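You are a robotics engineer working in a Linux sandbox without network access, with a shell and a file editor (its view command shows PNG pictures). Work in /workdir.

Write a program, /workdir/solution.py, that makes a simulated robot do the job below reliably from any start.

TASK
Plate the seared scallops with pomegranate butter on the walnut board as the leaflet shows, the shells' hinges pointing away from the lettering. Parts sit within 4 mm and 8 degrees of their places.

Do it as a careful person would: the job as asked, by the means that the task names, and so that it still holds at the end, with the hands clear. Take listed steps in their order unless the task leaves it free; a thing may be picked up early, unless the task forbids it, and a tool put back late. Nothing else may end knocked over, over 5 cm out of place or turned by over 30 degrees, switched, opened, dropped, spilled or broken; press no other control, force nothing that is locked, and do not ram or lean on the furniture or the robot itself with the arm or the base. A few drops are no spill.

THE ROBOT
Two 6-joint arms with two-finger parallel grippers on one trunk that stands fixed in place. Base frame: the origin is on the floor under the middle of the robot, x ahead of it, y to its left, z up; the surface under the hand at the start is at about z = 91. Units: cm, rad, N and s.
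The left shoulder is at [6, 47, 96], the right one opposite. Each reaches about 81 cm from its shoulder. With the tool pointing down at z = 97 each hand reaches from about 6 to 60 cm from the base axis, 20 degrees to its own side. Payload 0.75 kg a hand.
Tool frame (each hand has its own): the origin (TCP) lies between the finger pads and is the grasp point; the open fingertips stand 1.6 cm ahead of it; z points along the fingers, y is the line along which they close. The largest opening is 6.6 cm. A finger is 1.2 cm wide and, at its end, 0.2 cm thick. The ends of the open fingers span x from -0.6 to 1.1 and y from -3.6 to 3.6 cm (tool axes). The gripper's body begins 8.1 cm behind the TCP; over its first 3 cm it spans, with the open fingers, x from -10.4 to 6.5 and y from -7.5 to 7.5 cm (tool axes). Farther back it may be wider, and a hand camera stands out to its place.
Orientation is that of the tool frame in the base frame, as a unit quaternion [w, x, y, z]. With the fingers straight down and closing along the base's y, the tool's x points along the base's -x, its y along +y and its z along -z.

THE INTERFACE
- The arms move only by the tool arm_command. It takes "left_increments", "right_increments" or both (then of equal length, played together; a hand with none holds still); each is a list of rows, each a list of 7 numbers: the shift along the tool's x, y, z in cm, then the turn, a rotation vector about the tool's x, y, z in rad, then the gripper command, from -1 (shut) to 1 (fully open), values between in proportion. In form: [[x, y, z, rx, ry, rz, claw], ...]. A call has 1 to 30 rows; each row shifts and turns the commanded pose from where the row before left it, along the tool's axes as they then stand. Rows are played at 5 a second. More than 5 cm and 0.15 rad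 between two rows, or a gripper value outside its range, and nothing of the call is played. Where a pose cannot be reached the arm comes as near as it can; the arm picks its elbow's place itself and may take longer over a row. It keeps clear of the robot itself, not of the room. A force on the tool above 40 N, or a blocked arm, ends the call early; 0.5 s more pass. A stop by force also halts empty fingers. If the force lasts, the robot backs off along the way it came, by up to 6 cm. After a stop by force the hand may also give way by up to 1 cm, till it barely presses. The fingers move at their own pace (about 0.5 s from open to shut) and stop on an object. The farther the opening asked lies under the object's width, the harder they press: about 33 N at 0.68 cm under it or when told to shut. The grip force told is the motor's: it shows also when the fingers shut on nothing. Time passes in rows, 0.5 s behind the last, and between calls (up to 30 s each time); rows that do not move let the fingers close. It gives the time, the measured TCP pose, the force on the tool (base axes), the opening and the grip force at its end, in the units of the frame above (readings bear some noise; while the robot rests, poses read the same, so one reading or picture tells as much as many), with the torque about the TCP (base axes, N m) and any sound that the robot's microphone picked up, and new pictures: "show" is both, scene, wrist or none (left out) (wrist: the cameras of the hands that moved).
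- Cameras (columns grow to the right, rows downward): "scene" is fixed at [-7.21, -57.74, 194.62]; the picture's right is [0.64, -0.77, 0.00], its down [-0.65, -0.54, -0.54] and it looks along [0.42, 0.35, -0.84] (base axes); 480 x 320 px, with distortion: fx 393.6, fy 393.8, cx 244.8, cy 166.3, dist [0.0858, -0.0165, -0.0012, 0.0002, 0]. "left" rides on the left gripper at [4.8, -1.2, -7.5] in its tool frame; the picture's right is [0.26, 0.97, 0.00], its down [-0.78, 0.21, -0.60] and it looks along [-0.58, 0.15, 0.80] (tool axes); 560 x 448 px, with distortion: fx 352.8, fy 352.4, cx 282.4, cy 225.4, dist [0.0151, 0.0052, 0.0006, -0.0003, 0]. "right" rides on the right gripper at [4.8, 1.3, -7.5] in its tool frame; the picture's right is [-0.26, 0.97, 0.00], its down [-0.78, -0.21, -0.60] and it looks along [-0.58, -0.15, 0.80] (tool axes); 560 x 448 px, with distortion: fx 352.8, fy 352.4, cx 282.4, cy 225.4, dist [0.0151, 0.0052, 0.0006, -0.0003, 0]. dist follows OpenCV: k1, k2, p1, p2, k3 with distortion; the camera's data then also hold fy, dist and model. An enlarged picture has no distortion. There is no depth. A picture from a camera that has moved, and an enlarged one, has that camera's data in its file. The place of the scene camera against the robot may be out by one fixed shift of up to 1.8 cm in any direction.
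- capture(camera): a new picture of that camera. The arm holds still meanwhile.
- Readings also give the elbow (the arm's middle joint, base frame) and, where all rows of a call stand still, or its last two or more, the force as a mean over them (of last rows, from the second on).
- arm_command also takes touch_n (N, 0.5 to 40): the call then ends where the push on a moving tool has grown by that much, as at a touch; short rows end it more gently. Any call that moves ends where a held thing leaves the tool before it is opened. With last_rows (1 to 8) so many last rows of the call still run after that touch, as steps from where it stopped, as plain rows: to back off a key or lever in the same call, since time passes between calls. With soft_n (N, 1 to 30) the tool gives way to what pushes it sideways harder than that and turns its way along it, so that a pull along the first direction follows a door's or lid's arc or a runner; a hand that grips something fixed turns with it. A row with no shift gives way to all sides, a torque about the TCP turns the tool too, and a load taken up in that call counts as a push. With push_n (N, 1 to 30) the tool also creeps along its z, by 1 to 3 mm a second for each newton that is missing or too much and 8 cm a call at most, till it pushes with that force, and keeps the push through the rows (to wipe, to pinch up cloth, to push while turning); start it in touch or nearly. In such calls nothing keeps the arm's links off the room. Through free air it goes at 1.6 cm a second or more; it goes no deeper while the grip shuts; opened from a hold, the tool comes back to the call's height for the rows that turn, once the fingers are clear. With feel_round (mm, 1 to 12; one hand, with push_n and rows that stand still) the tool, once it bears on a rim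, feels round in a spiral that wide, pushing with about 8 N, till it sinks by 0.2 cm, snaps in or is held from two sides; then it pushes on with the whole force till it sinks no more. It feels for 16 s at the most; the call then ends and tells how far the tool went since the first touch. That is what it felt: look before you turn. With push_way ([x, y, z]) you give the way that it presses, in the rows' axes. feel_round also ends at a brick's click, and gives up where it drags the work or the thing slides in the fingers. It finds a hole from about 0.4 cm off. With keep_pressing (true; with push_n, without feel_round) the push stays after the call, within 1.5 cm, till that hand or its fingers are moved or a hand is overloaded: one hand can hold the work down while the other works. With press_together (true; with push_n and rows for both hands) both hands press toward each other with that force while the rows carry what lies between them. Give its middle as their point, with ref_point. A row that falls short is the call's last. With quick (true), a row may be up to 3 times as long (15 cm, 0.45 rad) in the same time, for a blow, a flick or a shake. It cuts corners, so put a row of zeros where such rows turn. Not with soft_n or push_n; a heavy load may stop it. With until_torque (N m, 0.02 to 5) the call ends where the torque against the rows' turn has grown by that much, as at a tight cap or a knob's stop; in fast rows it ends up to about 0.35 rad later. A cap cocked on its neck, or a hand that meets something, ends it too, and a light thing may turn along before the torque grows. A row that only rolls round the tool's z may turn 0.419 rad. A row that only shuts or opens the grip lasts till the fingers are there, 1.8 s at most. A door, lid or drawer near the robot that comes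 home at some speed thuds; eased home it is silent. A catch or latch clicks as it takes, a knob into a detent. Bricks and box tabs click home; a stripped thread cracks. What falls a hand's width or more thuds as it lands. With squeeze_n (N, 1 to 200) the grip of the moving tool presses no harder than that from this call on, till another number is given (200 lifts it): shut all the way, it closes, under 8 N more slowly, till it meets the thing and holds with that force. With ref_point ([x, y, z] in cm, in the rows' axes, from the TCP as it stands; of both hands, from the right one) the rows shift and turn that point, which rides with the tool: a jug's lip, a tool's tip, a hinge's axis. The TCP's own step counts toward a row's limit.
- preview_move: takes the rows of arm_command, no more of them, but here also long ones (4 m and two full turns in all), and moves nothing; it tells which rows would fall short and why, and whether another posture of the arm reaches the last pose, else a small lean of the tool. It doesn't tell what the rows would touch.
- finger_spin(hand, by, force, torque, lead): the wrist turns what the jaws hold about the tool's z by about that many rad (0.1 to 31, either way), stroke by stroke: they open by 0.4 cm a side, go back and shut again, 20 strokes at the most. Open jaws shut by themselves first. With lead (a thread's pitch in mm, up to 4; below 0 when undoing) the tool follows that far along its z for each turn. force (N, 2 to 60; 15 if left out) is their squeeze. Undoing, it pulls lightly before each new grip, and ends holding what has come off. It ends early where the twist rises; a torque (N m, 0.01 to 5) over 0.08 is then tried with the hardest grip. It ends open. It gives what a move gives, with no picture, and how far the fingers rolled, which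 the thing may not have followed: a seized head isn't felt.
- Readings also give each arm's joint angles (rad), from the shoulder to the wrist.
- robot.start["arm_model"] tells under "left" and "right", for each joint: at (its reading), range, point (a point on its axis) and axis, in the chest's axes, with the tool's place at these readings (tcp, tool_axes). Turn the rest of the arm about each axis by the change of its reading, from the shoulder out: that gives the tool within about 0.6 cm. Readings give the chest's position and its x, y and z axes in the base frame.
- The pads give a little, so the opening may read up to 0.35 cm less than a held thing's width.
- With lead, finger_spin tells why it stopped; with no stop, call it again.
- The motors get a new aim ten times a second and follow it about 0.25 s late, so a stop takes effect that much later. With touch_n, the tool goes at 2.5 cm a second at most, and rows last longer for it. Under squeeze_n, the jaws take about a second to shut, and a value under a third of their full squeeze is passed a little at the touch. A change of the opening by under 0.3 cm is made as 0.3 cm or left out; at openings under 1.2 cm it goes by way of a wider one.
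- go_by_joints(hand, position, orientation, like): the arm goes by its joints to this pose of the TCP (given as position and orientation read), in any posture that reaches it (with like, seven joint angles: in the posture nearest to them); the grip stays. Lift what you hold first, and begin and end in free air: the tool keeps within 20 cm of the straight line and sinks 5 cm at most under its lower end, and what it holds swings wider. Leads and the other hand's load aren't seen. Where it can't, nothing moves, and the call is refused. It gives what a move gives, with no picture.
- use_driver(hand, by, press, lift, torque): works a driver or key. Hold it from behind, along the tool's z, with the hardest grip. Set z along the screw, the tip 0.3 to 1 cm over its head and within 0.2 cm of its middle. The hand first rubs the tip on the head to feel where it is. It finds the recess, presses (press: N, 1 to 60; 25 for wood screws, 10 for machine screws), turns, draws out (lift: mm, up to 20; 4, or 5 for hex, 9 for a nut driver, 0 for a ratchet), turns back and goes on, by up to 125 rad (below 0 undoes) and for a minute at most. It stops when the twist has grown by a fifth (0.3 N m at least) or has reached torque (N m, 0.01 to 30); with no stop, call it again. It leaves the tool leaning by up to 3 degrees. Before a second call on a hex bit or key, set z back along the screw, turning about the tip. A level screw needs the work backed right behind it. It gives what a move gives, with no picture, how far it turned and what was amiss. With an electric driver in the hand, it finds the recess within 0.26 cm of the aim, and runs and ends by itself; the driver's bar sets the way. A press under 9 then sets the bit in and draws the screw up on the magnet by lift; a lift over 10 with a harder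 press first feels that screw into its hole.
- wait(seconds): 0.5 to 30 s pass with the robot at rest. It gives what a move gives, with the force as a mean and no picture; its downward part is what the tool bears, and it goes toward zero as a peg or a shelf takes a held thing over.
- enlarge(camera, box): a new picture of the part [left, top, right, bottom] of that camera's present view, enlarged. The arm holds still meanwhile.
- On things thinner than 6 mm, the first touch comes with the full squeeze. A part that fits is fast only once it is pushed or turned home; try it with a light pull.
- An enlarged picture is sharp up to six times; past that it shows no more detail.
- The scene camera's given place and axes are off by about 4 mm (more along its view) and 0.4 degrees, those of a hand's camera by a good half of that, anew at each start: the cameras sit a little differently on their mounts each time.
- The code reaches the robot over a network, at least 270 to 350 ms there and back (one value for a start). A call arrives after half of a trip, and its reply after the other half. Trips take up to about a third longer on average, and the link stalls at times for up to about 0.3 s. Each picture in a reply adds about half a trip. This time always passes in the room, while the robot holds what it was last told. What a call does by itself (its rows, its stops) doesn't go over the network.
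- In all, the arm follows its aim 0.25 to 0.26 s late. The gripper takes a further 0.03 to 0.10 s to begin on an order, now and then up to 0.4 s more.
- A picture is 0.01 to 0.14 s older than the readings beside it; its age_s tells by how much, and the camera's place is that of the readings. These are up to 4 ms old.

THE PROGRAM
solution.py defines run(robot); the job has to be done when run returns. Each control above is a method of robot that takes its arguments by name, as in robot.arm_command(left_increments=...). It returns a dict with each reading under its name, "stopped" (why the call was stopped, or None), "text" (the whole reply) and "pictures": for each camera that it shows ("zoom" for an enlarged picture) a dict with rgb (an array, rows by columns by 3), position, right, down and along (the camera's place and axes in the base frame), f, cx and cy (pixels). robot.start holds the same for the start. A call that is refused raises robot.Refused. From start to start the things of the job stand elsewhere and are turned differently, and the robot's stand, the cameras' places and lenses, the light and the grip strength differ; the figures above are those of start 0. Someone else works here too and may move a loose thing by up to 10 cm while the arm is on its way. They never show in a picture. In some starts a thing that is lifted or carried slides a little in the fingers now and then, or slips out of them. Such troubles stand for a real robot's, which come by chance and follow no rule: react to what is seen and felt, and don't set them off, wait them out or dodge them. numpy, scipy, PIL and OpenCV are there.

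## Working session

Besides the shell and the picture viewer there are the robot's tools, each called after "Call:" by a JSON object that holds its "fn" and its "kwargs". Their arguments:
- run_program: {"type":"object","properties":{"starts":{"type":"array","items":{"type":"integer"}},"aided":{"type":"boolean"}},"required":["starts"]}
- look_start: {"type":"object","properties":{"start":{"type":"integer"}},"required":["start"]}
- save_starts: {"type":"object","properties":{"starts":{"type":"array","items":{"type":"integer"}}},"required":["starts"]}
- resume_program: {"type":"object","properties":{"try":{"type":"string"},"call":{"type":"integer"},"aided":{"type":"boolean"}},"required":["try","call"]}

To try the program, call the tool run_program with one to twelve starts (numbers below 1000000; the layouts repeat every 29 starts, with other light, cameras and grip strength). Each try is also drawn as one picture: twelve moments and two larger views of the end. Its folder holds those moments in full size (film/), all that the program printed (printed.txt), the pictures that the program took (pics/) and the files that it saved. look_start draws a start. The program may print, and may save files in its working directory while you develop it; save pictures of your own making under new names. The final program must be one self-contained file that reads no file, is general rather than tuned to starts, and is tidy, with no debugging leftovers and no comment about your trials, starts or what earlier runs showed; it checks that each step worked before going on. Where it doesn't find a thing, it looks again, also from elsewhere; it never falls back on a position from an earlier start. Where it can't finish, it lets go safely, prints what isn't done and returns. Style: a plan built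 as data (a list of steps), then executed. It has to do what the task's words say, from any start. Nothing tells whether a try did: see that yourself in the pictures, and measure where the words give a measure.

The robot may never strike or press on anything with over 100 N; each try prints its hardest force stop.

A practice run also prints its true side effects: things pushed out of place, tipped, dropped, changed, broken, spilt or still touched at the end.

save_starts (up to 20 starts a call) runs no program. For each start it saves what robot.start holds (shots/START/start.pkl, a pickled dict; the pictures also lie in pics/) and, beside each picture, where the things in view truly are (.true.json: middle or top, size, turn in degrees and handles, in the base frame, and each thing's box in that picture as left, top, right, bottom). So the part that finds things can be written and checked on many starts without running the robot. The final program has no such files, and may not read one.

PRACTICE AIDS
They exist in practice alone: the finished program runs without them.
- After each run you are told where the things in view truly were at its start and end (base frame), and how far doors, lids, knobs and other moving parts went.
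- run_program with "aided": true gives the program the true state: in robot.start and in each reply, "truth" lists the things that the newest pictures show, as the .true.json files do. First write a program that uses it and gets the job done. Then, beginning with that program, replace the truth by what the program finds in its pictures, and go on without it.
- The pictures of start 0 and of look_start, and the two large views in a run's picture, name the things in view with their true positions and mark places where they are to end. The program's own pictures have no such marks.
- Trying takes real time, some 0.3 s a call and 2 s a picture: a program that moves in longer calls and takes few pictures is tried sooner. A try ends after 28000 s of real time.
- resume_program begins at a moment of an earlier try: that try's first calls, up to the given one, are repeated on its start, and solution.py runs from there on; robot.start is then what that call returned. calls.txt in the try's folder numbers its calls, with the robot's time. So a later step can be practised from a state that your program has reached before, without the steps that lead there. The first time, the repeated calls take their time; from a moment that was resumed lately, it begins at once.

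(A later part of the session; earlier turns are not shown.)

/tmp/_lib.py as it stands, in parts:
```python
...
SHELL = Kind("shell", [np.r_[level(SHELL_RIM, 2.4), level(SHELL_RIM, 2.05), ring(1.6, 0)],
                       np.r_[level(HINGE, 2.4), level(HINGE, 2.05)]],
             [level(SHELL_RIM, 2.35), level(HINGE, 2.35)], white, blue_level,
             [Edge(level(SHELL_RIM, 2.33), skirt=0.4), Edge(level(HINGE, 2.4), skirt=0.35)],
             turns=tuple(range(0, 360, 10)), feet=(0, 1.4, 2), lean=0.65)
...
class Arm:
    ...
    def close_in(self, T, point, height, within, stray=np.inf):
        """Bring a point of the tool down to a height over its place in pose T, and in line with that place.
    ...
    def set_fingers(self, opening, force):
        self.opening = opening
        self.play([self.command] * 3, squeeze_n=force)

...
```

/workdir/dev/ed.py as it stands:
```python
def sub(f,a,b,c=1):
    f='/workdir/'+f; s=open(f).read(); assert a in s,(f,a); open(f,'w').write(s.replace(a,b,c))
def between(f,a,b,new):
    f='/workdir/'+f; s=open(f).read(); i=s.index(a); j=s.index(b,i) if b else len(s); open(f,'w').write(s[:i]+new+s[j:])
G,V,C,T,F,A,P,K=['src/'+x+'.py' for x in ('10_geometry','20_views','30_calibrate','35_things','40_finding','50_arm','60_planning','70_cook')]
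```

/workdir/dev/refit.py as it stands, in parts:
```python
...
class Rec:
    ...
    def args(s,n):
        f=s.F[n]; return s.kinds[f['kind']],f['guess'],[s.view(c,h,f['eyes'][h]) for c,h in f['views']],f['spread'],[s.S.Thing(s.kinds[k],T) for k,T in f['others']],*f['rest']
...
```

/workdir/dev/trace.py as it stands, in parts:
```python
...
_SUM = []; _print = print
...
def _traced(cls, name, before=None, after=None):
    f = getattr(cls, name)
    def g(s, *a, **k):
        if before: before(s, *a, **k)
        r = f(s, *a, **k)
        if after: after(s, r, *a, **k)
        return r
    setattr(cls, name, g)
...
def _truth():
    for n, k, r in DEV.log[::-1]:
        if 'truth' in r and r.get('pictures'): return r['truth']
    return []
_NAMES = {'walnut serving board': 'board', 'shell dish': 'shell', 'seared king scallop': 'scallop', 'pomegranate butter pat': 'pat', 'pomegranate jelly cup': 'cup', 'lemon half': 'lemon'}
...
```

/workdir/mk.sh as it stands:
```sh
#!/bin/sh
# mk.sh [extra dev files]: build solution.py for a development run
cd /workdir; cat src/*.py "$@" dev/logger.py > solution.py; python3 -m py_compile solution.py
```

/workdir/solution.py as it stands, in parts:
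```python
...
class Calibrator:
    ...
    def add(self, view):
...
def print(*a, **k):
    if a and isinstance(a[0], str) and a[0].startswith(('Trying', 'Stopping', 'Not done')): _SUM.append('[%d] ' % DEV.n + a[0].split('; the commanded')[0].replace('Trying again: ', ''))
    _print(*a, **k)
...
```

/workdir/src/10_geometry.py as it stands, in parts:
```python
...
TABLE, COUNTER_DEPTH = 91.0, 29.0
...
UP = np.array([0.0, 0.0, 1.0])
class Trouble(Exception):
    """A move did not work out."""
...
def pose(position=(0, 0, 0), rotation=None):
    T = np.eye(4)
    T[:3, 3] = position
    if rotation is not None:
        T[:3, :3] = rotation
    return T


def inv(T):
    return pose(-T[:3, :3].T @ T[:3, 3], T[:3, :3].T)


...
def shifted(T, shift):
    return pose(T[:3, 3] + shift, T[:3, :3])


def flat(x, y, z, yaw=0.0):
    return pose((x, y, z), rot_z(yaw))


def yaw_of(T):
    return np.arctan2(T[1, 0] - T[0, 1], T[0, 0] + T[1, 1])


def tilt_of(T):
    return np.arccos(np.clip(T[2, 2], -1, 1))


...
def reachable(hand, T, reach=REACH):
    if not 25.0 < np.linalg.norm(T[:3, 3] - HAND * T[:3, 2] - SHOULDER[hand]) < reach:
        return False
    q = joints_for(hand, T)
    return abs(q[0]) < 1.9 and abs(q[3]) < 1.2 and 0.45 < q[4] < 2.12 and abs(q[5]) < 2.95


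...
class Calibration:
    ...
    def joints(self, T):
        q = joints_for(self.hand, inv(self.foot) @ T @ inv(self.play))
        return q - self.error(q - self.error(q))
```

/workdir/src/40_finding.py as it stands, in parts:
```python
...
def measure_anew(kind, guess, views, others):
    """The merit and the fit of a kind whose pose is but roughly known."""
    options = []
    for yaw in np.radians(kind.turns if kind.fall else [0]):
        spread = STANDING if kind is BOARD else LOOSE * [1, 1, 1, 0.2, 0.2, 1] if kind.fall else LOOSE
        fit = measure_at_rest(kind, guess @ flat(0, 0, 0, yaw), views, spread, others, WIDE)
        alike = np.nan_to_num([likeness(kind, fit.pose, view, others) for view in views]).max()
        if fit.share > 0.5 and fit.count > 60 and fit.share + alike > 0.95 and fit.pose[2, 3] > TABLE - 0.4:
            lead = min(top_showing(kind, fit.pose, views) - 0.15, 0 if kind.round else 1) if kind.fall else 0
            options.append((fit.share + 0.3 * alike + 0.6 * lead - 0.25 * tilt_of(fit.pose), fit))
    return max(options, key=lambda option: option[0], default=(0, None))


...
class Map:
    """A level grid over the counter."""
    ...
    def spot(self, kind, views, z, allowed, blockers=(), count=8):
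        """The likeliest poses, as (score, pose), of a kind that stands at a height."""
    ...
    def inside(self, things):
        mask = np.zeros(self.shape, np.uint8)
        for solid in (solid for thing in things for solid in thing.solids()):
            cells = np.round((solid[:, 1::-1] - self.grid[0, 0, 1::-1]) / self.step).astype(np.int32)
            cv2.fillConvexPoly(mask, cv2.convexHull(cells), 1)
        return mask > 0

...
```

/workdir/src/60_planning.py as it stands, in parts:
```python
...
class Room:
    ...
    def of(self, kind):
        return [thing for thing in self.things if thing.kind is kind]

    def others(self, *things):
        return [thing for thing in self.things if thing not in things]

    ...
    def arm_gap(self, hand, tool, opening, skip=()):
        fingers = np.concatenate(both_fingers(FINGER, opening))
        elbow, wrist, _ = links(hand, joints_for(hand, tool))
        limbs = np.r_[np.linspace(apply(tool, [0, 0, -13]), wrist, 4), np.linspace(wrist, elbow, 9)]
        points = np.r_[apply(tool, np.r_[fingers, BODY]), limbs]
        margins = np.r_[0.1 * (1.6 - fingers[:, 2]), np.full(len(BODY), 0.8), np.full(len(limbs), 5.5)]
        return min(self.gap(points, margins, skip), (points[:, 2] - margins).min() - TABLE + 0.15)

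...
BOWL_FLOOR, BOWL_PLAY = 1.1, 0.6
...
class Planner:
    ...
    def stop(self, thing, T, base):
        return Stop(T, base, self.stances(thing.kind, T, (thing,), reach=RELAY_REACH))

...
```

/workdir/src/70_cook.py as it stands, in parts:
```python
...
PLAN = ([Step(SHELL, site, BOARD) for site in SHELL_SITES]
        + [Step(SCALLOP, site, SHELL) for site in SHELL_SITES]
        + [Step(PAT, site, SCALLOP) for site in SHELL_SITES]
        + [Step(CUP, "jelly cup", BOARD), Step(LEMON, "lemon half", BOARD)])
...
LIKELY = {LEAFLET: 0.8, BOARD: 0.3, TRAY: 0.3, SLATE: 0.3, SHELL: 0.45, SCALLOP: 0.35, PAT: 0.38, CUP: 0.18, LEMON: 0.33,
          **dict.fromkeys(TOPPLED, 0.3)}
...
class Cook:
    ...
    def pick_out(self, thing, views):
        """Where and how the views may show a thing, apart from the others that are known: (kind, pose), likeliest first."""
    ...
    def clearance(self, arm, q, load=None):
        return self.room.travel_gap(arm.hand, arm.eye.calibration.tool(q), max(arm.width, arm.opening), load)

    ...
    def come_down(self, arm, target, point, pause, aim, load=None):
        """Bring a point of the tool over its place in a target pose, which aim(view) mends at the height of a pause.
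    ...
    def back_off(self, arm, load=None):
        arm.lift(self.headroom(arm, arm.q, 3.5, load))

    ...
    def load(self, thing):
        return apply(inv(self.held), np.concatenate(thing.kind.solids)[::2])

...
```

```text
                                                                                                                                                                                                                                                                                                                                                                                                                                                                                                                                                                                                                                                                                                                                                                                                                                                                                                                                                                                                                                                                                                                                                                                                                                                                                                                                                                                                                                                                                                                                                                                                                              
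SUMMARY carries 6 last seen: she 1.6/-5 she 1.4/-0 she 1.6/0
[63] SLIP shell at [ 47.  29. 101.]
[63] slipped.
  [78] sized True shell [45.4 35.9 91.2] t7; true ([45.9, 36.5, 92.4], 6)
  [78] drag [-3.4  1.2  0. ]
  [101] sized True shell [43.3 36.8 91. ] t0; true ([43.7, 37.2, 92.2], 0)
[112] SLIP shell at [ 47.  32. 101.]
[112] slipped.
  [127] sized True shell [43.6 34.7 91.7] t26; true ([44.2, 35.5, 92.7], 25)
  [127] drag [-1.8  3.1  0. ]
  [148] sized True shell [43.6 34.7 91.7] t26; true ([44.2, 35.5, 92.7], 25)
  [148] drag [-1.8  3.1  0. ]
  [172] sized True shell [43.6 34.7 91.6] t23; true ([44.1, 35.5, 92.7], 23)
[186] SLIP shell at [48. 28. 99.]
[186] slipped.
  [201] sized True shell [43.7 28.3 92.4] t0; true ([44.2, 28.6, 93.6], 0)
[213] SLIP shell at [ 49.  31. 109.]
[213] slipped.
  [227] sized True shell [41.3 40.1 91. ] t0; true ([41.7, 40.3, 92.2], 0)
TRUE she 0.3 she 1.3 she 1.5
real s 484 calls 303

start 13: the program ran to its end; ended at 681 s after 259 calls; force stops 0; side effects: none; picture: runs/029_start13/film.png
truly, at the start (base frame, cm): walnut serving board middle [44.8, 14.3, 92.0], turned -89.0 degrees; shell dish middle [43.8, 45.7, 92.2], turned -114.0 degrees; seared king scallop middle [30.2, 25.1, 92.7], turned -97.0 degrees; pomegranate butter pat middle [32.7, -1.7, 92.3], turned -170.0 degrees; shell dish middle [32.9, 37.7, 92.2], turned 85.0 degrees; seared king scallop middle [29.3, 18.0, 92.7], turned -27.0 degrees; pomegranate butter pat middle [25.7, 2.2, 91.6], turned 169.0 degrees; shell dish middle [42.2, 61.0, 92.2], turned -35.0 degrees; seared king scallop middle [28.5, 10.8, 92.7], turned 43.0 degrees; pomegranate butter pat middle [43.9, -10.4, 91.6], turned 17.0 degrees; pomegranate jelly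 cup middle [45.8, -17.1, 92.8], turned -95.0 degrees; lemon half middle [27.3, -19.1, 92.5], turned -111.0 degrees; butter slate middle [30.5, -4.3, 91.3], turned -90.0 degrees; steel resting tray middle [29.3, 18.0, 91.4], turned -97.0 degrees; measuring jug middle [62.5, -21.0, 98.2], turned 20.0 degrees; leaflet middle [40.6, -46.0, 104.3], turned -90.0 degrees
truly, at the end (base frame, cm): walnut serving board middle [44.8, 14.3, 92.0], turned -89.0 degrees; shell dish middle [45.7, 11.2, 93.6], turned -89.0 degrees; seared king scallop middle [30.2, 25.1, 92.7], turned -97.0 degrees; pomegranate butter pat middle [32.7, -1.7, 92.3], turned -170.0 degrees; shell dish middle [45.5, 19.8, 93.6], turned -87.0 degrees; seared king scallop middle [29.3, 18.0, 92.7], turned -27.0 degrees; pomegranate butter pat middle [25.7, 2.2, 91.6], turned 169.0 degrees; shell dish middle [45.4, 28.6, 93.6], turned -84.0 degrees; seared king scallop middle [28.4, 10.8, 92.7], turned 43.0 degrees; pomegranate butter pat middle [43.9, -10.4, 91.6], turned 17.0 degrees; pomegranate jelly cup middle [45.8, -17.1, 92.8], turned -95.0 degrees; lemon half middle [27.3, -19.1, 92.5], turned -111.0 degrees; leaflet middle [40.6, -46.0, 104.3], turned -90.0 degrees; butter slate middle [30.5, -4.3, 91.3], turned -90.0 degrees; steel resting tray middle [29.3, 18.0, 91.4], turned -97.0 degrees
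truly, parts that move: salt mill head turns from 0 (shut) to 360 (open) degrees: 0 at the start, 0 to 0 on the way, 0 at the end; pepper mill head turns from 0 (shut) to 360 (open) degrees: -0 at the start, -0 to -0 on the way, -0 at the end; steel roll-top box lid turns from 0 (shut) to 78 (open) degrees: -0 at the start, -0 to -0 on the way, -0 at the end
                                                                                                                                                                                                                                                                                                                                                                                                                                                                                                                                                                                                                                                                                                                                                                                                                                                                                                                                                                                                                                                                                                                                                                                                                                                                                                                                                                                                                                                                                                                                                                                                                                                                                                                                                                        
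SUMMARY carries 6 last seen: she 0.5/4 she 1.0/1 she 0.4/0
[62] SLIP shell at [ 47.  42. 100.]
[62] slipped.
  [76] sized True shell [45.6 45.6 91. ] t0; true ([46.3, 45.4, 92.2], 0)
[88] SLIP shell at [ 48.  29. 103.]
[88] slipped.
  [102] sized True shell [44.5 28.7 92.4] t0; true ([45.2, 28.7, 93.6], 0)
[114] SLIP shell at [40. 32. 99.]
[114] slipped.
  [128] sized True shell [37.1 28.5 92.4] t34; true ([36.8, 28.9, 93.3], 33)
[140] SLIP shell at [ 39.  28. 100.]
[140] slipped.
  [154] sized True shell [36.2 25.9 91.6] t11; true ([36.4, 26.2, 92.8], 10)
  [166] sized True scallop [29.8 25.1 91.4] t0; true ([30.2, 25.1, 92.7], 0)
  [194] drag [-3.4 -1.2  0. ]
  [216] sized True shell [43.5 44.8 91. ] t0; true ([44.1, 44.6, 92.2], 0)
TRUE she 0.3 she 1.4 she 0.5
real s 443 calls 259

start 27: the program ran to its end; ended at 724 s after 281 calls; force stops 0; side effects: none; picture: runs/029_start27/film.png
truly, at the start (base frame, cm): walnut serving board middle [43.4, 14.8, 92.0], turned -88.0 degrees; shell dish middle [42.0, 40.0, 92.2], turned -85.0 degrees; seared king scallop middle [30.5, 31.2, 92.7], turned -90.0 degrees; pomegranate butter pat middle [29.5, -7.4, 92.3], turned -7.0 degrees; shell dish middle [29.7, 41.6, 92.2], turned -99.0 degrees; seared king scallop middle [30.5, 24.0, 92.7], turned -20.0 degrees; pomegranate butter pat middle [23.8, 22.5, 91.6], turned 108.0 degrees; shell dish middle [45.7, 58.8, 92.2], turned -51.0 degrees; seared king scallop middle [30.5, 16.8, 92.7], turned 50.0 degrees; pomegranate butter pat middle [24.8, 7.4, 91.6], turned 52.0 degrees; pomegranate jelly cup middle [43.0, -10.3, 92.8], turned -176.0 degrees; lemon half middle [31.3, -13.0, 92.5], turned -101.0 degrees; butter slate middle [30.5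, 0.7, 91.3], turned -90.0 degrees; steel resting tray middle [30.5, 24.0, 91.4], turned -90.0 degrees; measuring jug middle [62.5, -16.0, 98.2], turned 20.0 degrees; leaflet middle [37.3, -40.3, 104.3], turned -95.0 degrees
truly, at the end (base frame, cm): walnut serving board middle [43.4, 14.8, 92.0], turned -88.0 degrees; shell dish middle [43.8, 29.0, 93.6], turned -90.0 degrees; seared king scallop middle [30.5, 31.2, 92.7], turned -90.0 degrees; pomegranate butter pat middle [29.5, -7.4, 92.3], turned -7.0 degrees; shell dish middle [44.1, 20.4, 93.6], turned -89.0 degrees; seared king scallop middle [30.5, 24.0, 92.7], turned -20.0 degrees; pomegranate butter pat middle [23.8, 22.5, 91.6], turned 108.0 degrees; shell dish middle [44.4, 11.7, 93.6], turned -89.0 degrees; seared king scallop middle [30.5, 16.8, 92.7], turned 50.0 degrees; pomegranate butter pat middle [24.8, 7.4, 91.6], turned 52.0 degrees; pomegranate jelly cup middle [43.0, -10.3, 92.8], turned -176.0 degrees; lemon half middle [31.3, -13.0, 92.5], turned -101.0 degrees; leaflet middle [37.3, -40.3, 104.3], turned -95.0 degrees; steel resting tray middle [30.5, 24.0, 91.4], turned -90.0 degrees; butter slate middle [30.5, 0.7, 91.3], turned -90.0 degrees
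truly, parts that move: salt mill head turns from 0 (shut) to 360 (open) degrees: 0 at the start, 0 to 0 on the way, 0 at the end; pepper mill head turns from 0 (shut) to 360 (open) degrees: -0 at the start, -0 to -0 on the way, -0 at the end
                                                                                                                                                                                                                                                                                                                                                                                                                                                                                                                                                                                                                                                                                                                                                                                                                                                                                                                                                                                                                                                                                                                                                                                                                                                                                                                                                                                                                                                                                                                                                                                                                                                                                                                                             
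SUMMARY carries 6 last seen: she 1.1/-1 she 0.6/-1 she 0.9/-1
[63] SLIP shell at [47. 30. 99.]
[63] slipped.
  [77] sized True shell [43.5 29.5 92.4] t0; true ([43.8, 29.0, 93.6], 0)
[93] SLIP shell at [ 41.  34. 101.]
[93] slipped.
  [108] sized True shell [35.5 37.8 91. ] t0; true ([35.9, 37.5, 92.2], 0)
[120] SLIP shell at [ 43.  33. 101.]
[120] slipped.
  [135] sized True shell [36.8 38.6 91. ] t0; true ([37.2, 38.2, 92.2], 0)
  [164] drag [-3.6  0.   0. ]
  [186] sized True shell [42.7 58.9 91. ] t0; true ([43.3, 58.7, 92.2], 0)
[201] SLIP shell at [ 48.  55. 107.]
[201] slipped.
  [215] sized True shell [44.4 59.2 91. ] t0; true ([45.0, 59.0, 92.2], 0)
  [215] drag [-2.6  0.   0. ]
  [239] sized True shell [43.2 59.1 91. ] t0; true ([43.7, 58.9, 92.2], 0)
TRUE she 1.3 she 0.3 she 0.2
real s 479 calls 281

start 22: the program ran to its end; ended at 890 s after 330 calls; force stops 0; side effects: none; picture: runs/029_start22/film.png
truly, at the start (base frame, cm): walnut serving board middle [48.6, 5.0, 92.0], turned -94.0 degrees; shell dish middle [44.7, 34.1, 92.2], turned -93.0 degrees; seared king scallop middle [33.1, 24.3, 92.7], turned -86.0 degrees; pomegranate butter pat middle [39.6, -22.6, 91.6], turned 5.0 degrees; shell dish middle [34.8, 37.0, 92.2], turned 174.0 degrees; seared king scallop middle [33.6, 17.1, 92.7], turned -16.0 degrees; pomegranate butter pat middle [36.8, -4.7, 92.3], turned 116.0 degrees; shell dish middle [46.1, 49.5, 92.2], turned -15.0 degrees; seared king scallop middle [34.1, 9.9, 92.7], turned 54.0 degrees; pomegranate butter pat middle [31.8, -29.5, 91.6], turned 84.0 degrees; pomegranate jelly cup middle [48.5, -18.5, 92.8], turned -90.0 degrees; lemon half middle [46.0, -24.7, 92.5], turned -4.0 degrees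; steel resting tray middle [33.6, 17.1, 91.4], turned -86.0 degrees; butter slate middle [36.3, -9.9, 91.3], turned -87.0 degrees; leaflet middle [45.4, -50.0, 104.3], turned -90.0 degrees; measuring jug middle [67.5, -26.0, 98.2], turned 20.0 degrees
truly, at the end (base frame, cm): walnut serving board middle [48.6, 5.0, 92.0], turned -94.0 degrees; shell dish middle [49.9, 10.6, 93.6], turned -94.0 degrees; seared king scallop middle [33.1, 24.3, 92.7], turned -86.0 degrees; pomegranate butter pat middle [39.6, -22.6, 91.6], turned 5.0 degrees; shell dish middle [49.2, 2.0, 93.6], turned -94.0 degrees; seared king scallop middle [33.6, 17.1, 92.7], turned -16.0 degrees; pomegranate butter pat middle [36.8, -4.7, 92.3], turned 116.0 degrees; shell dish middle [50.6, 19.2, 93.6], turned -94.0 degrees; seared king scallop middle [34.1, 9.9, 92.7], turned 54.0 degrees; pomegranate butter pat middle [31.8, -29.5, 91.6], turned 84.0 degrees; pomegranate jelly cup middle [48.5, -18.5, 92.8], turned -90.0 degrees; lemon half middle [46.0, -24.7, 92.5], turned -4.0 degrees; leaflet middle [45.4, -50.0, 104.3], turned -90.0 degrees; butter slate middle [36.3, -9.9, 91.3], turned -87.0 degrees; steel resting tray middle [33.6, 17.1, 91.4], turned -86.0 degrees
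truly, parts that move: pepper mill head turns from 0 (shut) to 360 (open) degrees: -0 at the start, -0 to -0 on the way, -0 at the end; salt mill head turns from 0 (shut) to 360 (open) degrees: 0 at the start, 0 to 0 on the way, 0 at the end; steel roll-top box lid turns from 0 (shut) to 78 (open) degrees: -0 at the start, -0 to -0 on the way, -0 at the end
                                                                                                                                                                                                                                                                                                                                                                                                                                                                                                                                                                                                                                                                                                                                                                                                                                                                                                                                                                                                                                                                                                                                                                                                                                                                                                                                                                                                                                                                                                                                                                                                                                                                 
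SUMMARY carries 7 last seen: she 0.8/0 she 1.0/0 she 1.5/-0
[62] SLIP shell at [ 50.  30. 103.]
[62] slipped.
  [77] sized True shell [46.8 33.4 91. ] t0; true ([47.0, 33.3, 92.2], 0)
[94] SLIP shell at [ 54.  19. 103.]
[94] slipped.
  [109] sized True shell [50.3 19.3 92.4] t0; true ([50.6, 19.2, 93.6], 0)
[122] SLIP shell at [ 49.  23. 103.]
[122] slipped.
  [135] sized True shell [43.3 27.4 91. ] t0; true ([43.5, 27.1, 92.3], 1)
  [147] sized True shell [46.9 33.6 91. ] t0; true ([47.2, 33.6, 92.2], 0)
  [177] drag [-2.4  0.9  0. ]
  [200] sized True shell [42.  27.8 91. ] t0; true ([42.2, 27.4, 92.3], 1)
[212] SLIP shell at [ 46.  21. 101.]
[212] slipped.
  [226] sized True shell [41.4 24.6 91. ] t0; true ([41.6, 24.3, 92.3], 4)
  [226] drag [-1.3  2.3  0. ]
  [250] sized True shell [40.6 26.  91. ] t0; true ([40.8, 25.8, 92.3], 1)
TRUE she 0.9 she 1.9 she 1.3
real s 552 calls 330
```

```bash
cd /workdir; ls runs | tail -8; rm -rf bak/src_029; cp -r src bak/src_029; sed -n '/def size_up/,/def find_again/p' src/70_cook.py; sed -n '/def aside/,/def upending/p' src/60_planning.py
```

```text
029_start13
029_start15
029_start18
029_start22
029_start27
029_start3
029_start5
029_start8
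    def size_up(self, thing):
        """Measure from close by a thing whose place is roughly known; tells whether it is there."""
        views = self.look_at(apply(thing.pose, [0, 0, thing.kind.height / 2]), FAR if thing.kind is BOARD else NEAR, 3)
        options = [(*measure_anew(kind, T, views, self.room.others(thing)), kind)
                   for kind, T in [(thing.kind, thing.pose), *self.pick_out(thing, views)] if views]
        _, fit, kind = max(options, key=lambda option: option[0], default=(0, None, None))
        if fit:
            thing.kind, thing.pose = kind, fit.pose
        return fit is not None

    def locate(self, thing, views):
        """Whether views from afar show a thing, and a look from close by bears them out."""
        tried = []
        for kind, T in self.pick_out(thing, views):
            if all(apart(T, other) > 3 for other in tried):
                tried.append(T)
                thing.kind, thing.pose = kind, T
                if self.size_up(thing):
                    return True
        return False

    def search(self, kind):
        """Look over the whole counter for a thing that is missing."""
        for _ in TOUR_TURNS:
            views, thing = self.tour(), Thing(kind, pose())
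            self.room.things.append(thing)
            if self.locate(thing, views):
                return
            self.room.things.remove(thing)
        raise Stuck(f"a {kind.name} is nowhere to be seen")

    def find_again(self, thing):
    def aside(self, thing, other):
        """A leg that brings a round thing out of the way to another, but no farther than need be."""
        takes = self.takes(thing)
        places = sorted((place for place in self.free_places(thing) if np.linalg.norm(place[0] - other.pose[:3, 3]) > ELBOW_ROOM),
                        key=lambda place: np.linalg.norm(place[0] - thing.pose[:3, 3]))
        stops = (self.stop(thing, flat(*point), floor) for point, floor in places)
        nearest = list(itertools.islice((stop for stop in stops if easiest(takes, stop.stances)[0] < np.inf), 4))
        if not nearest:
            raise Trouble(f"there is no room to set the {thing.kind.name} aside")
        return min(nearest, key=lambda stop: easiest(takes, stop.stances)[0]).leg(thing.kind, takes)

    def upending(self, thing):
```

```bash
cd /workdir; python3 - <<'E'
import sys; sys.path.insert(0,'dev')
from ed import *
sub(K,'''    def size_up(self, thing):''','''    def pick_out_nested(self, thing, views):
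        """Like pick_out, for a shell that may have come down in another."""
        chart, bowls = Map(), [other for other in self.room.others(thing) if other.kind is thing.kind is SHELL]
        places = [chart.spot(SHELL, views, bowl.pose[2, 3] + BOWL_FLOOR, chart.inside([bowl]), count=1) for bowl in bowls]
        return [(SHELL, T) for score, T in sum(places, []) if score > LIKELY[SHELL]]

    def size_up(self, thing):''')
sub(K,"for kind, T in self.pick_out(thing, views):\n            if all","for kind, T in self.pick_out(thing, views) + self.pick_out_nested(thing, views):\n            if all")
sub(F,'''        if fit.share > 0.5 and fit.count > 60 and fit.share + alike > 0.95 and fit.pose[2, 3] > TABLE - 0.4:
''','''        known = any(other.kind is kind and np.linalg.norm(other.pose[:3, 3] - fit.pose[:3, 3]) < 0.6 for other in others)
        if fit.share > 0.5 and fit.count > 60 and fit.share + alike > 0.95 and fit.pose[2, 3] > TABLE - 0.4 and not known:
''')
sub(F,'"""The merit and the fit of a kind whose pose is but roughly known."""','"""The merit and the fit of a thing of some kind, other than the known ones, whose pose is but roughly known."""')
sub(P,"A leg that brings a round thing out of","A leg that brings a thing out of")
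sub(P,"        stops = (self.stop(thing, flat(*point), floor) for point, floor in places)\n","        stops = (self.stop(thing, flat(*point, yaw), floor)\n                 for point, floor in places for yaw in np.radians(thing.kind.turns[::3]))\n")
E
cat > dev/x_nest.py <<'E'


# ---- development: drop a shell into another
PLAN[:] = PLAN[:3]
_put = Cook.put; _DONE = []
def _nest(s, arm, thing, goal, base):
    rng = np.random.default_rng(int(abs(DEV.start['left_position'][0] * 1000)))
    loose = rng.random() < 0.4
    bowls = [t for t in s.room.of(SHELL) if (t.role is None) == loose and t.pose[1, 3] < 50]
    if thing.kind is SHELL and bowls and not _DONE:
        for yaw in rng.permutation(np.arange(-180, 180, 15)):
            b = bowls[0]; T = shifted(b.pose @ flat(0, 0, 0, np.radians(yaw)), UP * 3.0) @ s.held
            if reachable(arm.hand, T, 57) and s.clearance(arm, arm.eye.calibration.joints(shifted(T, UP * 2)), s.load(thing)) > 1.0 and s.room.arm_gap(arm.hand, T, 5) > 0.5:
                _DONE.append(1); s.back_off(arm, s.load(thing)); foot = inv(s.held)[:3, 3]
                s.come_down(arm, T, foot, 1.0, lambda v: (T, foot), s.load(thing)); arm.close_in(T, foot, 0.1, 0.1)
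                arm.set_fingers(5, 20); _SUM.append('[%d] NEST yaw %d loose %s' % (DEV.n, yaw, loose)); raise Trouble('slipped')
    _put(s, arm, thing, goal, base)
Cook.put = _nest
def _sized(s, r, t):
    T = [x for x in _truth() if _NAMES.get(x['name'], '-') in t.kind.upright.name.split()]
    x = min(T, key=lambda x: np.linalg.norm(np.array(x['centre']) - t.pose[:3, 3] - UP * 1.2), default=None)
    _SUM.append('  [%d] sized %s %s t%.0f y%.0f; true %s' % (DEV.n, r, t.pose[:3, 3].round(1), np.degrees(tilt_of(t.pose)), np.degrees(yaw_of(t.pose)), x and (x['centre'], x.get('tilt'), x['yaw'])))
_traced(Cook, 'size_up', None, _sized)
_traced(Cook, 'draw_out', lambda s, t, h, T, shift: _SUM.append('  [%d] drag %s' % (DEV.n, shift.round(1))))
_brief0 = _brief
def _brief(T): return [b for b in _brief0(T) if b.startswith('she')]
E
sed -i "s/print(' ' \* 3000 + '\\\\nSUMMARY/print('\\\\nSUMMARY/" dev/trace.py; grep -n SUMMARY dev/trace.py | cut -c1-80; ./mk.sh dev/trace.py dev/x_nest.py
```

```text
100:    print('\nSUMMARY carries %d' % _N['carry'], 'last seen:', *['%s %.1f%s' 
```

```bash
cd /workdir; sed -i "s/print('\\\\nSUMMARY/print(' ' * 3000 + '\\\\nSUMMARY/" dev/trace.py; grep -n SUMMARY dev/trace.py | cut -c1-80; ./mk.sh dev/trace.py dev/x_nest.py
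```

```text
100:    print(' ' * 3000 + '\nSUMMARY carries %d' % _N['carry'], 'last seen:', *
```

Call:
{"fn": "run_program", "kwargs": {"starts": [3,7,12,20,25], "aided": true}}

```text
start 3: the program ran to its end; ended at 518 s after 188 calls; force stops 0; side effects: none; picture: runs/030_start3/film.png
truly, at the start (base frame, cm): walnut serving board middle [48.0, 6.9, 92.0], turned -90.0 degrees; shell dish middle [46.7, 36.2, 92.2], turned -100.0 degrees; seared king scallop middle [33.0, 20.2, 92.7], turned -86.0 degrees; pomegranate butter pat middle [36.4, -11.1, 92.3], turned -165.0 degrees; shell dish middle [32.2, 31.9, 92.2], turned 15.0 degrees; seared king scallop middle [33.6, 13.1, 92.7], turned -16.0 degrees; pomegranate butter pat middle [29.2, -10.1, 91.6], turned 161.0 degrees; shell dish middle [39.9, 48.9, 92.2], turned 56.0 degrees; seared king scallop middle [34.1, 5.9, 92.7], turned 54.0 degrees; pomegranate butter pat middle [51.8, -25.9, 91.6], turned 92.0 degrees; pomegranate jelly cup middle [48.9, -17.1, 92.8], turned 144.0 degrees; lemon half middle [41.5, -21.6, 92.5], turned -85.0 degrees; steel resting tray middle [33.6, 13.1, 91.4], turned -86.0 degrees; butter slate middle [35.5, -9.3, 91.3], turned -90.0 degrees; leaflet middle [45.4, -50.0, 104.3], turned -90.0 degrees; measuring jug middle [67.5, -26.0, 98.2], turned 20.0 degrees
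truly, at the end (base frame, cm): walnut serving board middle [48.0, 6.9, 92.0], turned -90.0 degrees; shell dish middle [48.8, 3.9, 93.6], turned -89.0 degrees; seared king scallop middle [33.0, 20.2, 92.7], turned -86.0 degrees; pomegranate butter pat middle [36.4, -11.1, 92.3], turned -165.0 degrees; shell dish middle [48.9, 12.4, 93.6], turned -91.0 degrees; seared king scallop middle [33.6, 13.1, 92.7], turned -16.0 degrees; pomegranate butter pat middle [29.2, -10.1, 91.6], turned 161.0 degrees; shell dish middle [49.0, 21.2, 93.6], turned -92.0 degrees; seared king scallop middle [34.1, 5.9, 92.7], turned 54.0 degrees; pomegranate butter pat middle [51.8, -25.9, 91.6], turned 92.0 degrees; pomegranate jelly cup middle [48.9, -17.1, 92.8], turned 144.0 degrees; lemon half middle [41.5, -21.6, 92.5], turned -85.0 degrees; leaflet middle [45.4, -50.0, 104.3], turned -90.0 degrees; butter slate middle [35.5, -9.3, 91.3], turned -90.0 degrees
truly, parts that move: pepper mill head turns from 0 (shut) to 360 (open) degrees: -0 at the start, -0 to -0 on the way, -0 at the end; salt mill head turns from 0 (shut) to 360 (open) degrees: 0 at the start, 0 to 0 on the way, 0 at the end
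                                                                                                                                                                                                                                                                                                                                                                                                                                                                                                                                                                                                                                                                                                                                                                                                                                                                                                                                                                                                                                                                                                                                                                                                                                                                                                                                                                                                                                                                                                                                                                                                                                                                                                                                                                                                                                                                                                                                                                                                                                                                                                                                                                                                                                                                                                                                                       
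SUMMARY carries 4 last seen: she 0.1/-2 she 0.4/-0 she 1.5/1
[70] NEST yaw -60 loose True
[70] slipped.
  [84] sized True [46.7 35.9 92.4] t0 y-160; true ([46.2, 35.8, 93.3], 0, -160.0)
TRUE she 1.4 she 0.9 she 1.3
real s 273 calls 188

start 7: the program ran to its end; ended at 625 s after 231 calls; force stops 0; side effects: none; picture: runs/030_start7/film.png
truly, at the start (base frame, cm): walnut serving board middle [44.0, 10.9, 92.0], turned -89.0 degrees; shell dish middle [45.8, 36.0, 92.2], turned -77.0 degrees; seared king scallop middle [30.7, 26.6, 92.7], turned -86.0 degrees; pomegranate butter pat middle [29.0, 3.7, 92.3], turned -169.0 degrees; shell dish middle [34.5, 37.0, 92.2], turned -84.0 degrees; seared king scallop middle [31.3, 19.4, 92.7], turned -16.0 degrees; pomegranate butter pat middle [25.0, -10.1, 91.6], turned 175.0 degrees; shell dish middle [35.0, 51.6, 92.2], turned -132.0 degrees; seared king scallop middle [31.8, 12.2, 92.7], turned 54.0 degrees; pomegranate butter pat middle [48.0, -19.6, 91.6], turned 15.0 degrees; pomegranate jelly cup middle [40.1, -12.0, 92.8], turned -90.0 degrees; lemon half middle [28.6, -18.3, 92.5], turned -31.0 degrees; butter slate middle [30.5, -4.3, 91.3], turned -90.0 degrees; steel resting tray middle [31.3, 19.4, 91.4], turned -86.0 degrees; leaflet middle [36.3, -44.8, 104.3], turned -91.0 degrees; measuring jug middle [62.5, -21.0, 98.2], turned 20.0 degrees
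truly, at the end (base frame, cm): walnut serving board middle [44.0, 10.9, 92.0], turned -89.0 degrees; shell dish middle [45.0, 7.7, 93.6], turned -88.0 degrees; seared king scallop middle [30.7, 26.6, 92.7], turned -86.0 degrees; pomegranate butter pat middle [29.0, 3.7, 92.3], turned -169.0 degrees; shell dish middle [44.7, 16.6, 93.6], turned -89.0 degrees; seared king scallop middle [31.3, 19.4, 92.7], turned -16.0 degrees; pomegranate butter pat middle [25.0, -10.1, 91.6], turned 175.0 degrees; shell dish middle [44.7, 25.3, 93.6], turned -89.0 degrees; seared king scallop middle [31.8, 12.2, 92.7], turned 54.0 degrees; pomegranate jelly cup middle [40.1, -12.0, 92.8], turned -90.0 degrees; lemon half middle [28.6, -18.3, 92.5], turned -31.0 degrees; leaflet middle [36.3, -44.8, 104.3], turned -91.0 degrees; butter slate middle [30.5, -4.3, 91.3], turned -90.0 degrees; steel resting tray middle [31.3, 19.4, 91.4], turned -86.0 degrees
truly, parts that move: salt mill head turns from 0 (shut) to 360 (open) degrees: 0 at the start, 0 to 0 on the way, 0 at the end; pepper mill head turns from 0 (shut) to 360 (open) degrees: -0 at the start, -0 to -0 on the way, -0 at the end; steel roll-top box lid turns from 0 (shut) to 78 (open) degrees: -0 at the start, -0 to -0 on the way, -0 at the end
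                                                                                                                                                                                                                                                                                                                                                                                                                                                                                                                                                                                                                                                                                                                                                                                                                                                                                                                                                                                                                                                                                                                                                                                                                                                                                                                                                                                                                                                                                                                                                                                                                                                                                                                                                                                                                                                                                                                                                                                                                                   
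SUMMARY carries 5 last seen: she 1.2/0 she 1.3/-0 she 0.9/0
[56] the shell is not where it was.
  [70] sized True [26.2 41.8 91. ] t0 y-86; true ([26.9, 41.5, 92.2], 0, -86.0)
[118] NEST yaw 135 loose False
[118] slipped.
  [132] sized False [44.8 35.8 92.1] t0 y-80; true ([45.8, 36.0, 92.2], 0, -77.0)
  [139] sized True [44.3 25.8 93.6] t0 y48; true ([44.3, 25.6, 94.7], 0, 48.0)
  [166] drag [-2.4  0.9  0. ]
  [187] sized True [43.4 37.1 91. ] t0 y-75; true ([44.0, 36.7, 92.2], 0, -76.0)
TRUE she 1.2 she 1.2 she 1.1
real s 324 calls 231

start 12: the program ran to its end; ended at 444 s after 170 calls; force stops 0; side effects: none; picture: runs/030_start12/film.png
truly, at the start (base frame, cm): walnut serving board middle [54.2, 11.5, 92.0], turned -94.0 degrees; shell dish middle [55.2, 39.0, 92.2], turned -89.0 degrees; seared king scallop middle [39.8, 26.6, 92.7], turned -92.0 degrees; pomegranate butter pat middle [42.3, -6.2, 92.3], turned 54.0 degrees; shell dish middle [40.6, 37.2, 92.2], turned -105.0 degrees; seared king scallop middle [39.5, 19.4, 92.7], turned -22.0 degrees; pomegranate butter pat middle [35.9, 4.9, 91.6], turned 131.0 degrees; shell dish middle [51.5, 54.5, 92.2], turned -73.0 degrees; seared king scallop middle [39.2, 12.2, 92.7], turned 48.0 degrees; pomegranate butter pat middle [50.2, -18.7, 91.6], turned 65.0 degrees; pomegranate jelly cup middle [38.2, -18.4, 92.8], turned 20.0 degrees; lemon half middle [56.5, -13.0, 92.5], turned -12.0 degrees; steel resting tray middle [39.5, 19.4, 91.4], turned -92.0 degrees; butter slate middle [39.8, -4.6, 91.3], turned -88.0 degrees; leaflet middle [49.7, -45.4, 104.3], turned -93.0 degrees
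truly, at the end (base frame, cm): walnut serving board middle [54.2, 11.5, 92.0], turned -94.0 degrees; shell dish middle [54.7, 8.4, 93.6], turned -94.0 degrees; seared king scallop middle [39.8, 26.6, 92.7], turned -92.0 degrees; pomegranate butter pat middle [42.3, -6.2, 92.3], turned 54.0 degrees; shell dish middle [56.1, 25.7, 93.6], turned -92.0 degrees; seared king scallop middle [39.5, 19.4, 92.7], turned -22.0 degrees; pomegranate butter pat middle [35.9, 4.9, 91.6], turned 131.0 degrees; shell dish middle [55.5, 17.1, 93.6], turned -94.0 degrees; seared king scallop middle [39.2, 12.2, 92.7], turned 48.0 degrees; pomegranate butter pat middle [50.2, -18.7, 91.6], turned 65.0 degrees; pomegranate jelly cup middle [38.2, -18.4, 92.8], turned 20.0 degrees; lemon half middle [56.5, -13.0, 92.5], turned -12.0 degrees; leaflet middle [49.7, -45.4, 104.3], turned -93.0 degrees; butter slate middle [39.8, -4.6, 91.3], turned -88.0 degrees; steel resting tray middle [39.5, 19.4, 91.4], turned -92.0 degrees
truly, parts that move: salt mill head turns from 0 (shut) to 360 (open) degrees: 0 at the start, 0 to 0 on the way, 0 at the end; pepper mill head turns from 0 (shut) to 360 (open) degrees: -0 at the start, -0 to -0 on the way, -0 at the end; steel roll-top box lid turns from 0 (shut) to 78 (open) degrees: -0 at the start, -0 to -0 on the way, -0 at the end
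                                                                                                                                                                                                                                                                                                                                                                                                                                                                                                                                                                                                                                                                                                                                                                                                                                                                                                                                                                                                                                                                                                                                                                                                                                                                                                                                                                                                                                                                                                                                                                                                                                                                                                                                                                                                                                                                                                                                                                                                                                                                                                                                                                                                                                                                                                                                                                                                                                                                                     
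SUMMARY carries 3 last seen: she 1.4/3 she 0.9/0 she 0.8/0

TRUE she 1.7 she 0.4 she 0.9
real s 240 calls 170

start 20: the program ran to its end; ended at 591 s after 223 calls; force stops 0; side effects: none; picture: runs/030_start20/film.png
truly, at the start (base frame, cm): walnut serving board middle [45.2, 18.1, 92.0], turned -91.0 degrees; shell dish middle [42.7, 47.6, 92.2], turned 65.0 degrees; seared king scallop middle [30.0, 30.0, 92.7], turned -81.0 degrees; pomegranate butter pat middle [37.0, -14.8, 91.6], turned 70.0 degrees; shell dish middle [29.7, 45.4, 92.2], turned 154.0 degrees; seared king scallop middle [31.2, 22.9, 92.7], turned -11.0 degrees; pomegranate butter pat middle [25.3, -1.7, 91.6], turned -19.0 degrees; seared king scallop middle [32.3, 15.8, 92.7], turned 59.0 degrees; pomegranate butter pat middle [35.2, 4.1, 92.0], turned -55.0 degrees; pomegranate jelly cup middle [31.0, -14.7, 92.8], turned 85.0 degrees; lemon half middle [42.6, -6.8, 92.5], turned -48.0 degrees; steel resting tray middle [31.2, 22.9, 91.4], turned -81.0 degrees; butter slate middle [31.4, -0.7, 91.3], turned -88.0 degrees; leaflet middle [35.3, -40.4, 104.3], turned -92.0 degrees; measuring jug middle [62.5, -16.0, 98.2], turned 20.0 degrees; steel roll-top box middle [70.6, 13.5, 100.2], turned 90.0 degrees
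truly, at the end (base frame, cm): walnut serving board middle [45.2, 18.1, 92.0], turned -91.0 degrees; shell dish middle [45.9, 14.9, 93.6], turned -91.0 degrees; seared king scallop middle [30.0, 30.0, 92.7], turned -81.0 degrees; pomegranate butter pat middle [37.0, -14.8, 91.6], turned 70.0 degrees; shell dish middle [46.1, 23.6, 93.6], turned -90.0 degrees; seared king scallop middle [31.2, 22.9, 92.7], turned -11.0 degrees; pomegranate butter pat middle [25.3, -1.7, 91.6], turned -19.0 degrees; shell dish middle [46.2, 32.3, 93.6], turned -90.0 degrees; seared king scallop middle [32.3, 15.8, 92.7], turned 59.0 degrees; pomegranate butter pat middle [35.2, 4.1, 92.0], turned -55.0 degrees; pomegranate jelly cup middle [31.0, -14.7, 92.8], turned 85.0 degrees; lemon half middle [42.6, -6.8, 92.5], turned -48.0 degrees; leaflet middle [35.3, -40.4, 104.3], turned -92.0 degrees; steel resting tray middle [31.2, 22.9, 91.4], turned -81.0 degrees; butter slate middle [31.4, -0.7, 91.3], turned -88.0 degrees
truly, parts that move: steel roll-top box lid turns from 0 (shut) to 78 (open) degrees: -0 at the start, -0 to -0 on the way, -0 at the end; salt mill head turns from 0 (shut) to 360 (open) degrees: 0 at the start, 0 to 0 on the way, 0 at the end; pepper mill head turns from 0 (shut) to 360 (open) degrees: -0 at the start, -0 to -0 on the way, -0 at the end
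                                                                                                                                                                                                                                                                                                                                                                                                                                                                                                                                                                                                                                                                                                                                                                                                                                                                                                                                                                                                                                                                                                                                                                                                                                                                                                                                                                                                                                                                                                                                                                                                                                                                                                                                                                                                                                                                                                                                                                                                                                                                                                                                                                                                                                                                          
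SUMMARY carries 5 last seen: she 1.3/1 she 1.3/1 she 1.4/-1
[69] NEST yaw -180 loose True
[69] slipped.
  [84] sized False [36.6 63.6 92.1] t0 y70; true ([37.0, 65.0, 92.2], 0, 70.0)
  [90] sized True [30.1 45.6 92.4] t0 y-21; true ([30.4, 46.1, 93.3], 0, -21.0)
TRUE she 1.3 she 1.0 she 1.5
real s 304 calls 223

start 25: the program ran to its end; ended at 603 s after 225 calls; force stops 0; side effects: none; picture: runs/030_start25/film.png
truly, at the start (base frame, cm): walnut serving board middle [49.3, 6.9, 92.0], turned -92.0 degrees; shell dish middle [49.8, 31.9, 92.2], turned -85.0 degrees; seared king scallop middle [35.6, 19.9, 92.7], turned -88.0 degrees; pomegranate butter pat middle [44.0, -15.8, 91.6], turned -166.0 degrees; shell dish middle [35.5, 31.5, 92.2], turned -117.0 degrees; seared king scallop middle [35.9, 12.7, 92.7], turned -18.0 degrees; pomegranate butter pat middle [30.1, 14.6, 91.6], turned 130.0 degrees; shell dish middle [39.6, 45.0, 92.2], turned 97.0 degrees; seared king scallop middle [36.1, 5.5, 92.7], turned 52.0 degrees; pomegranate butter pat middle [30.8, -10.7, 92.1], turned 165.0 degrees; pomegranate jelly cup middle [53.2, -18.8, 92.8], turned -178.0 degrees; lemon half middle [44.7, -23.9, 92.5], turned -116.0 degrees; butter slate middle [34.4, -11.3, 91.3], turned -91.0 degrees; steel resting tray middle [35.9, 12.7, 91.4], turned -88.0 degrees; leaflet middle [39.3, -50.7, 104.3], turned -88.0 degrees
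truly, at the end (base frame, cm): walnut serving board middle [49.3, 6.9, 92.0], turned -92.0 degrees; shell dish middle [50.0, 3.9, 93.6], turned -91.0 degrees; seared king scallop middle [35.6, 19.9, 92.7], turned -88.0 degrees; pomegranate butter pat middle [44.0, -15.8, 91.6], turned -166.0 degrees; shell dish middle [50.6, 21.1, 93.6], turned -92.0 degrees; seared king scallop middle [35.9, 12.7, 92.7], turned -18.0 degrees; pomegranate butter pat middle [30.1, 14.6, 91.6], turned 130.0 degrees; shell dish middle [50.3, 12.6, 93.6], turned -91.0 degrees; seared king scallop middle [36.1, 5.5, 92.7], turned 52.0 degrees; pomegranate butter pat middle [30.8, -10.7, 92.1], turned 165.0 degrees; pomegranate jelly cup middle [53.2, -18.8, 92.8], turned -178.0 degrees; lemon half middle [44.7, -23.9, 92.5], turned -116.0 degrees; leaflet middle [39.3, -50.7, 104.3], turned -88.0 degrees; butter slate middle [34.4, -11.3, 91.3], turned -91.0 degrees
truly, parts that move: salt mill head turns from 0 (shut) to 360 (open) degrees: 0 at the start, 0 to 0 on the way, 0 at the end; steel roll-top box lid turns from 0 (shut) to 78 (open) degrees: -0 at the start, -0 to -0 on the way, -0 at the end; pepper mill head turns from 0 (shut) to 360 (open) degrees: -0 at the start, -0 to -0 on the way, -0 at the end
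                                                                                                                                                                                                                                                                                                                                                                                                                                                                                                                                                                                                                                                                                                                                                                                                                                                                                                                                                                                                                                                                                                                                                                                                                                                                                                                                                                                                                                                                                                                                                                                                                                                                                                                                                                                                                                                                                                                                                                                                                                                                                                                                                                                    
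SUMMARY carries 5 last seen: she 1.3/-1 she 1.1/1 she 0.6/1
[99] NEST yaw -105 loose False
[99] slipped.
  [113] sized False [36.6 16.2 91. ] t0 y40; true ([50.2, 21.0, 94.7], 0, 162.0)
  [119] sized False [49.  31.6 92.1] t0 y-80; true ([49.8, 31.9, 92.2], 0, -85.0)
  [126] sized True [50.1 21.6 93.6] t0 y162; true ([50.2, 21.0, 94.7], 0, 162.0)
TRUE she 1.6 she 1.0 she 1.5
real s 317 calls 225
```

```bash
cd /workdir; rm -rf bak/src_030; cp -r src bak/src_030; cat src/*.py > solution.py; python3 -m py_compile solution.py; wc solution.py; python3 -m pyflakes solution.py 2>&1 | head; awk 'length>125{print FILENAME":"FNR": "length}' src/*.py; python3 - <<'E'
import ast,re,collections
s=open('/workdir/solution.py').read(); t=ast.parse(s)
words=collections.Counter(re.findall(r'[A-Za-z_]\w*',s))
names=set()
for n in ast.walk(t):
    if isinstance(n,(ast.FunctionDef,ast.ClassDef)): names.add(n.name)
    if isinstance(n,ast.Name) and isinstance(n.ctx,ast.Store): names.add(n.id)
    if isinstance(n,ast.Attribute) and isinstance(n.ctx,ast.Store): names.add(n.attr)
    if isinstance(n,ast.alias): names.add(n.asname or n.name)
print('once:',[n for n in names if words[n]<2])
for f in ast.walk(t):
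    if isinstance(f,ast.FunctionDef):
        loads={n.id for n in ast.walk(f) if isinstance(n,ast.Name) and isinstance(n.ctx,ast.Load)}
        st={n.id for n in ast.walk(f) if isinstance(n,ast.Name) and isinstance(n.ctx,ast.Store)}|{a.arg for a in f.args.args}
        u=st-loads-{'_','self'}
        if u: print(f.name,u)
E
grep -n -i -E 'start [0-9]|trial|debug|truth|open\(|pickle|TODO|run [0-9]' solution.py
```

```text
 2000 12057 97237 solution.py
python3.13: No module named pyflakes
src/35_things.py:220: 128
src/40_finding.py:32: 127
src/40_finding.py:73: 129
src/60_planning.py:175: 127
src/60_planning.py:238: 135
src/60_planning.py:240: 132
src/60_planning.py:299: 131
src/60_planning.py:304: 129
src/60_planning.py:313: 130
src/60_planning.py:369: 127
src/70_cook.py:123: 126
once: ['hit', '__post_init__']
pink {'light'}
seared {'light'}
yellow {'light'}
wood {'light'}
grey {'light'}
paper {'blue'}
inspect {'room'}
```

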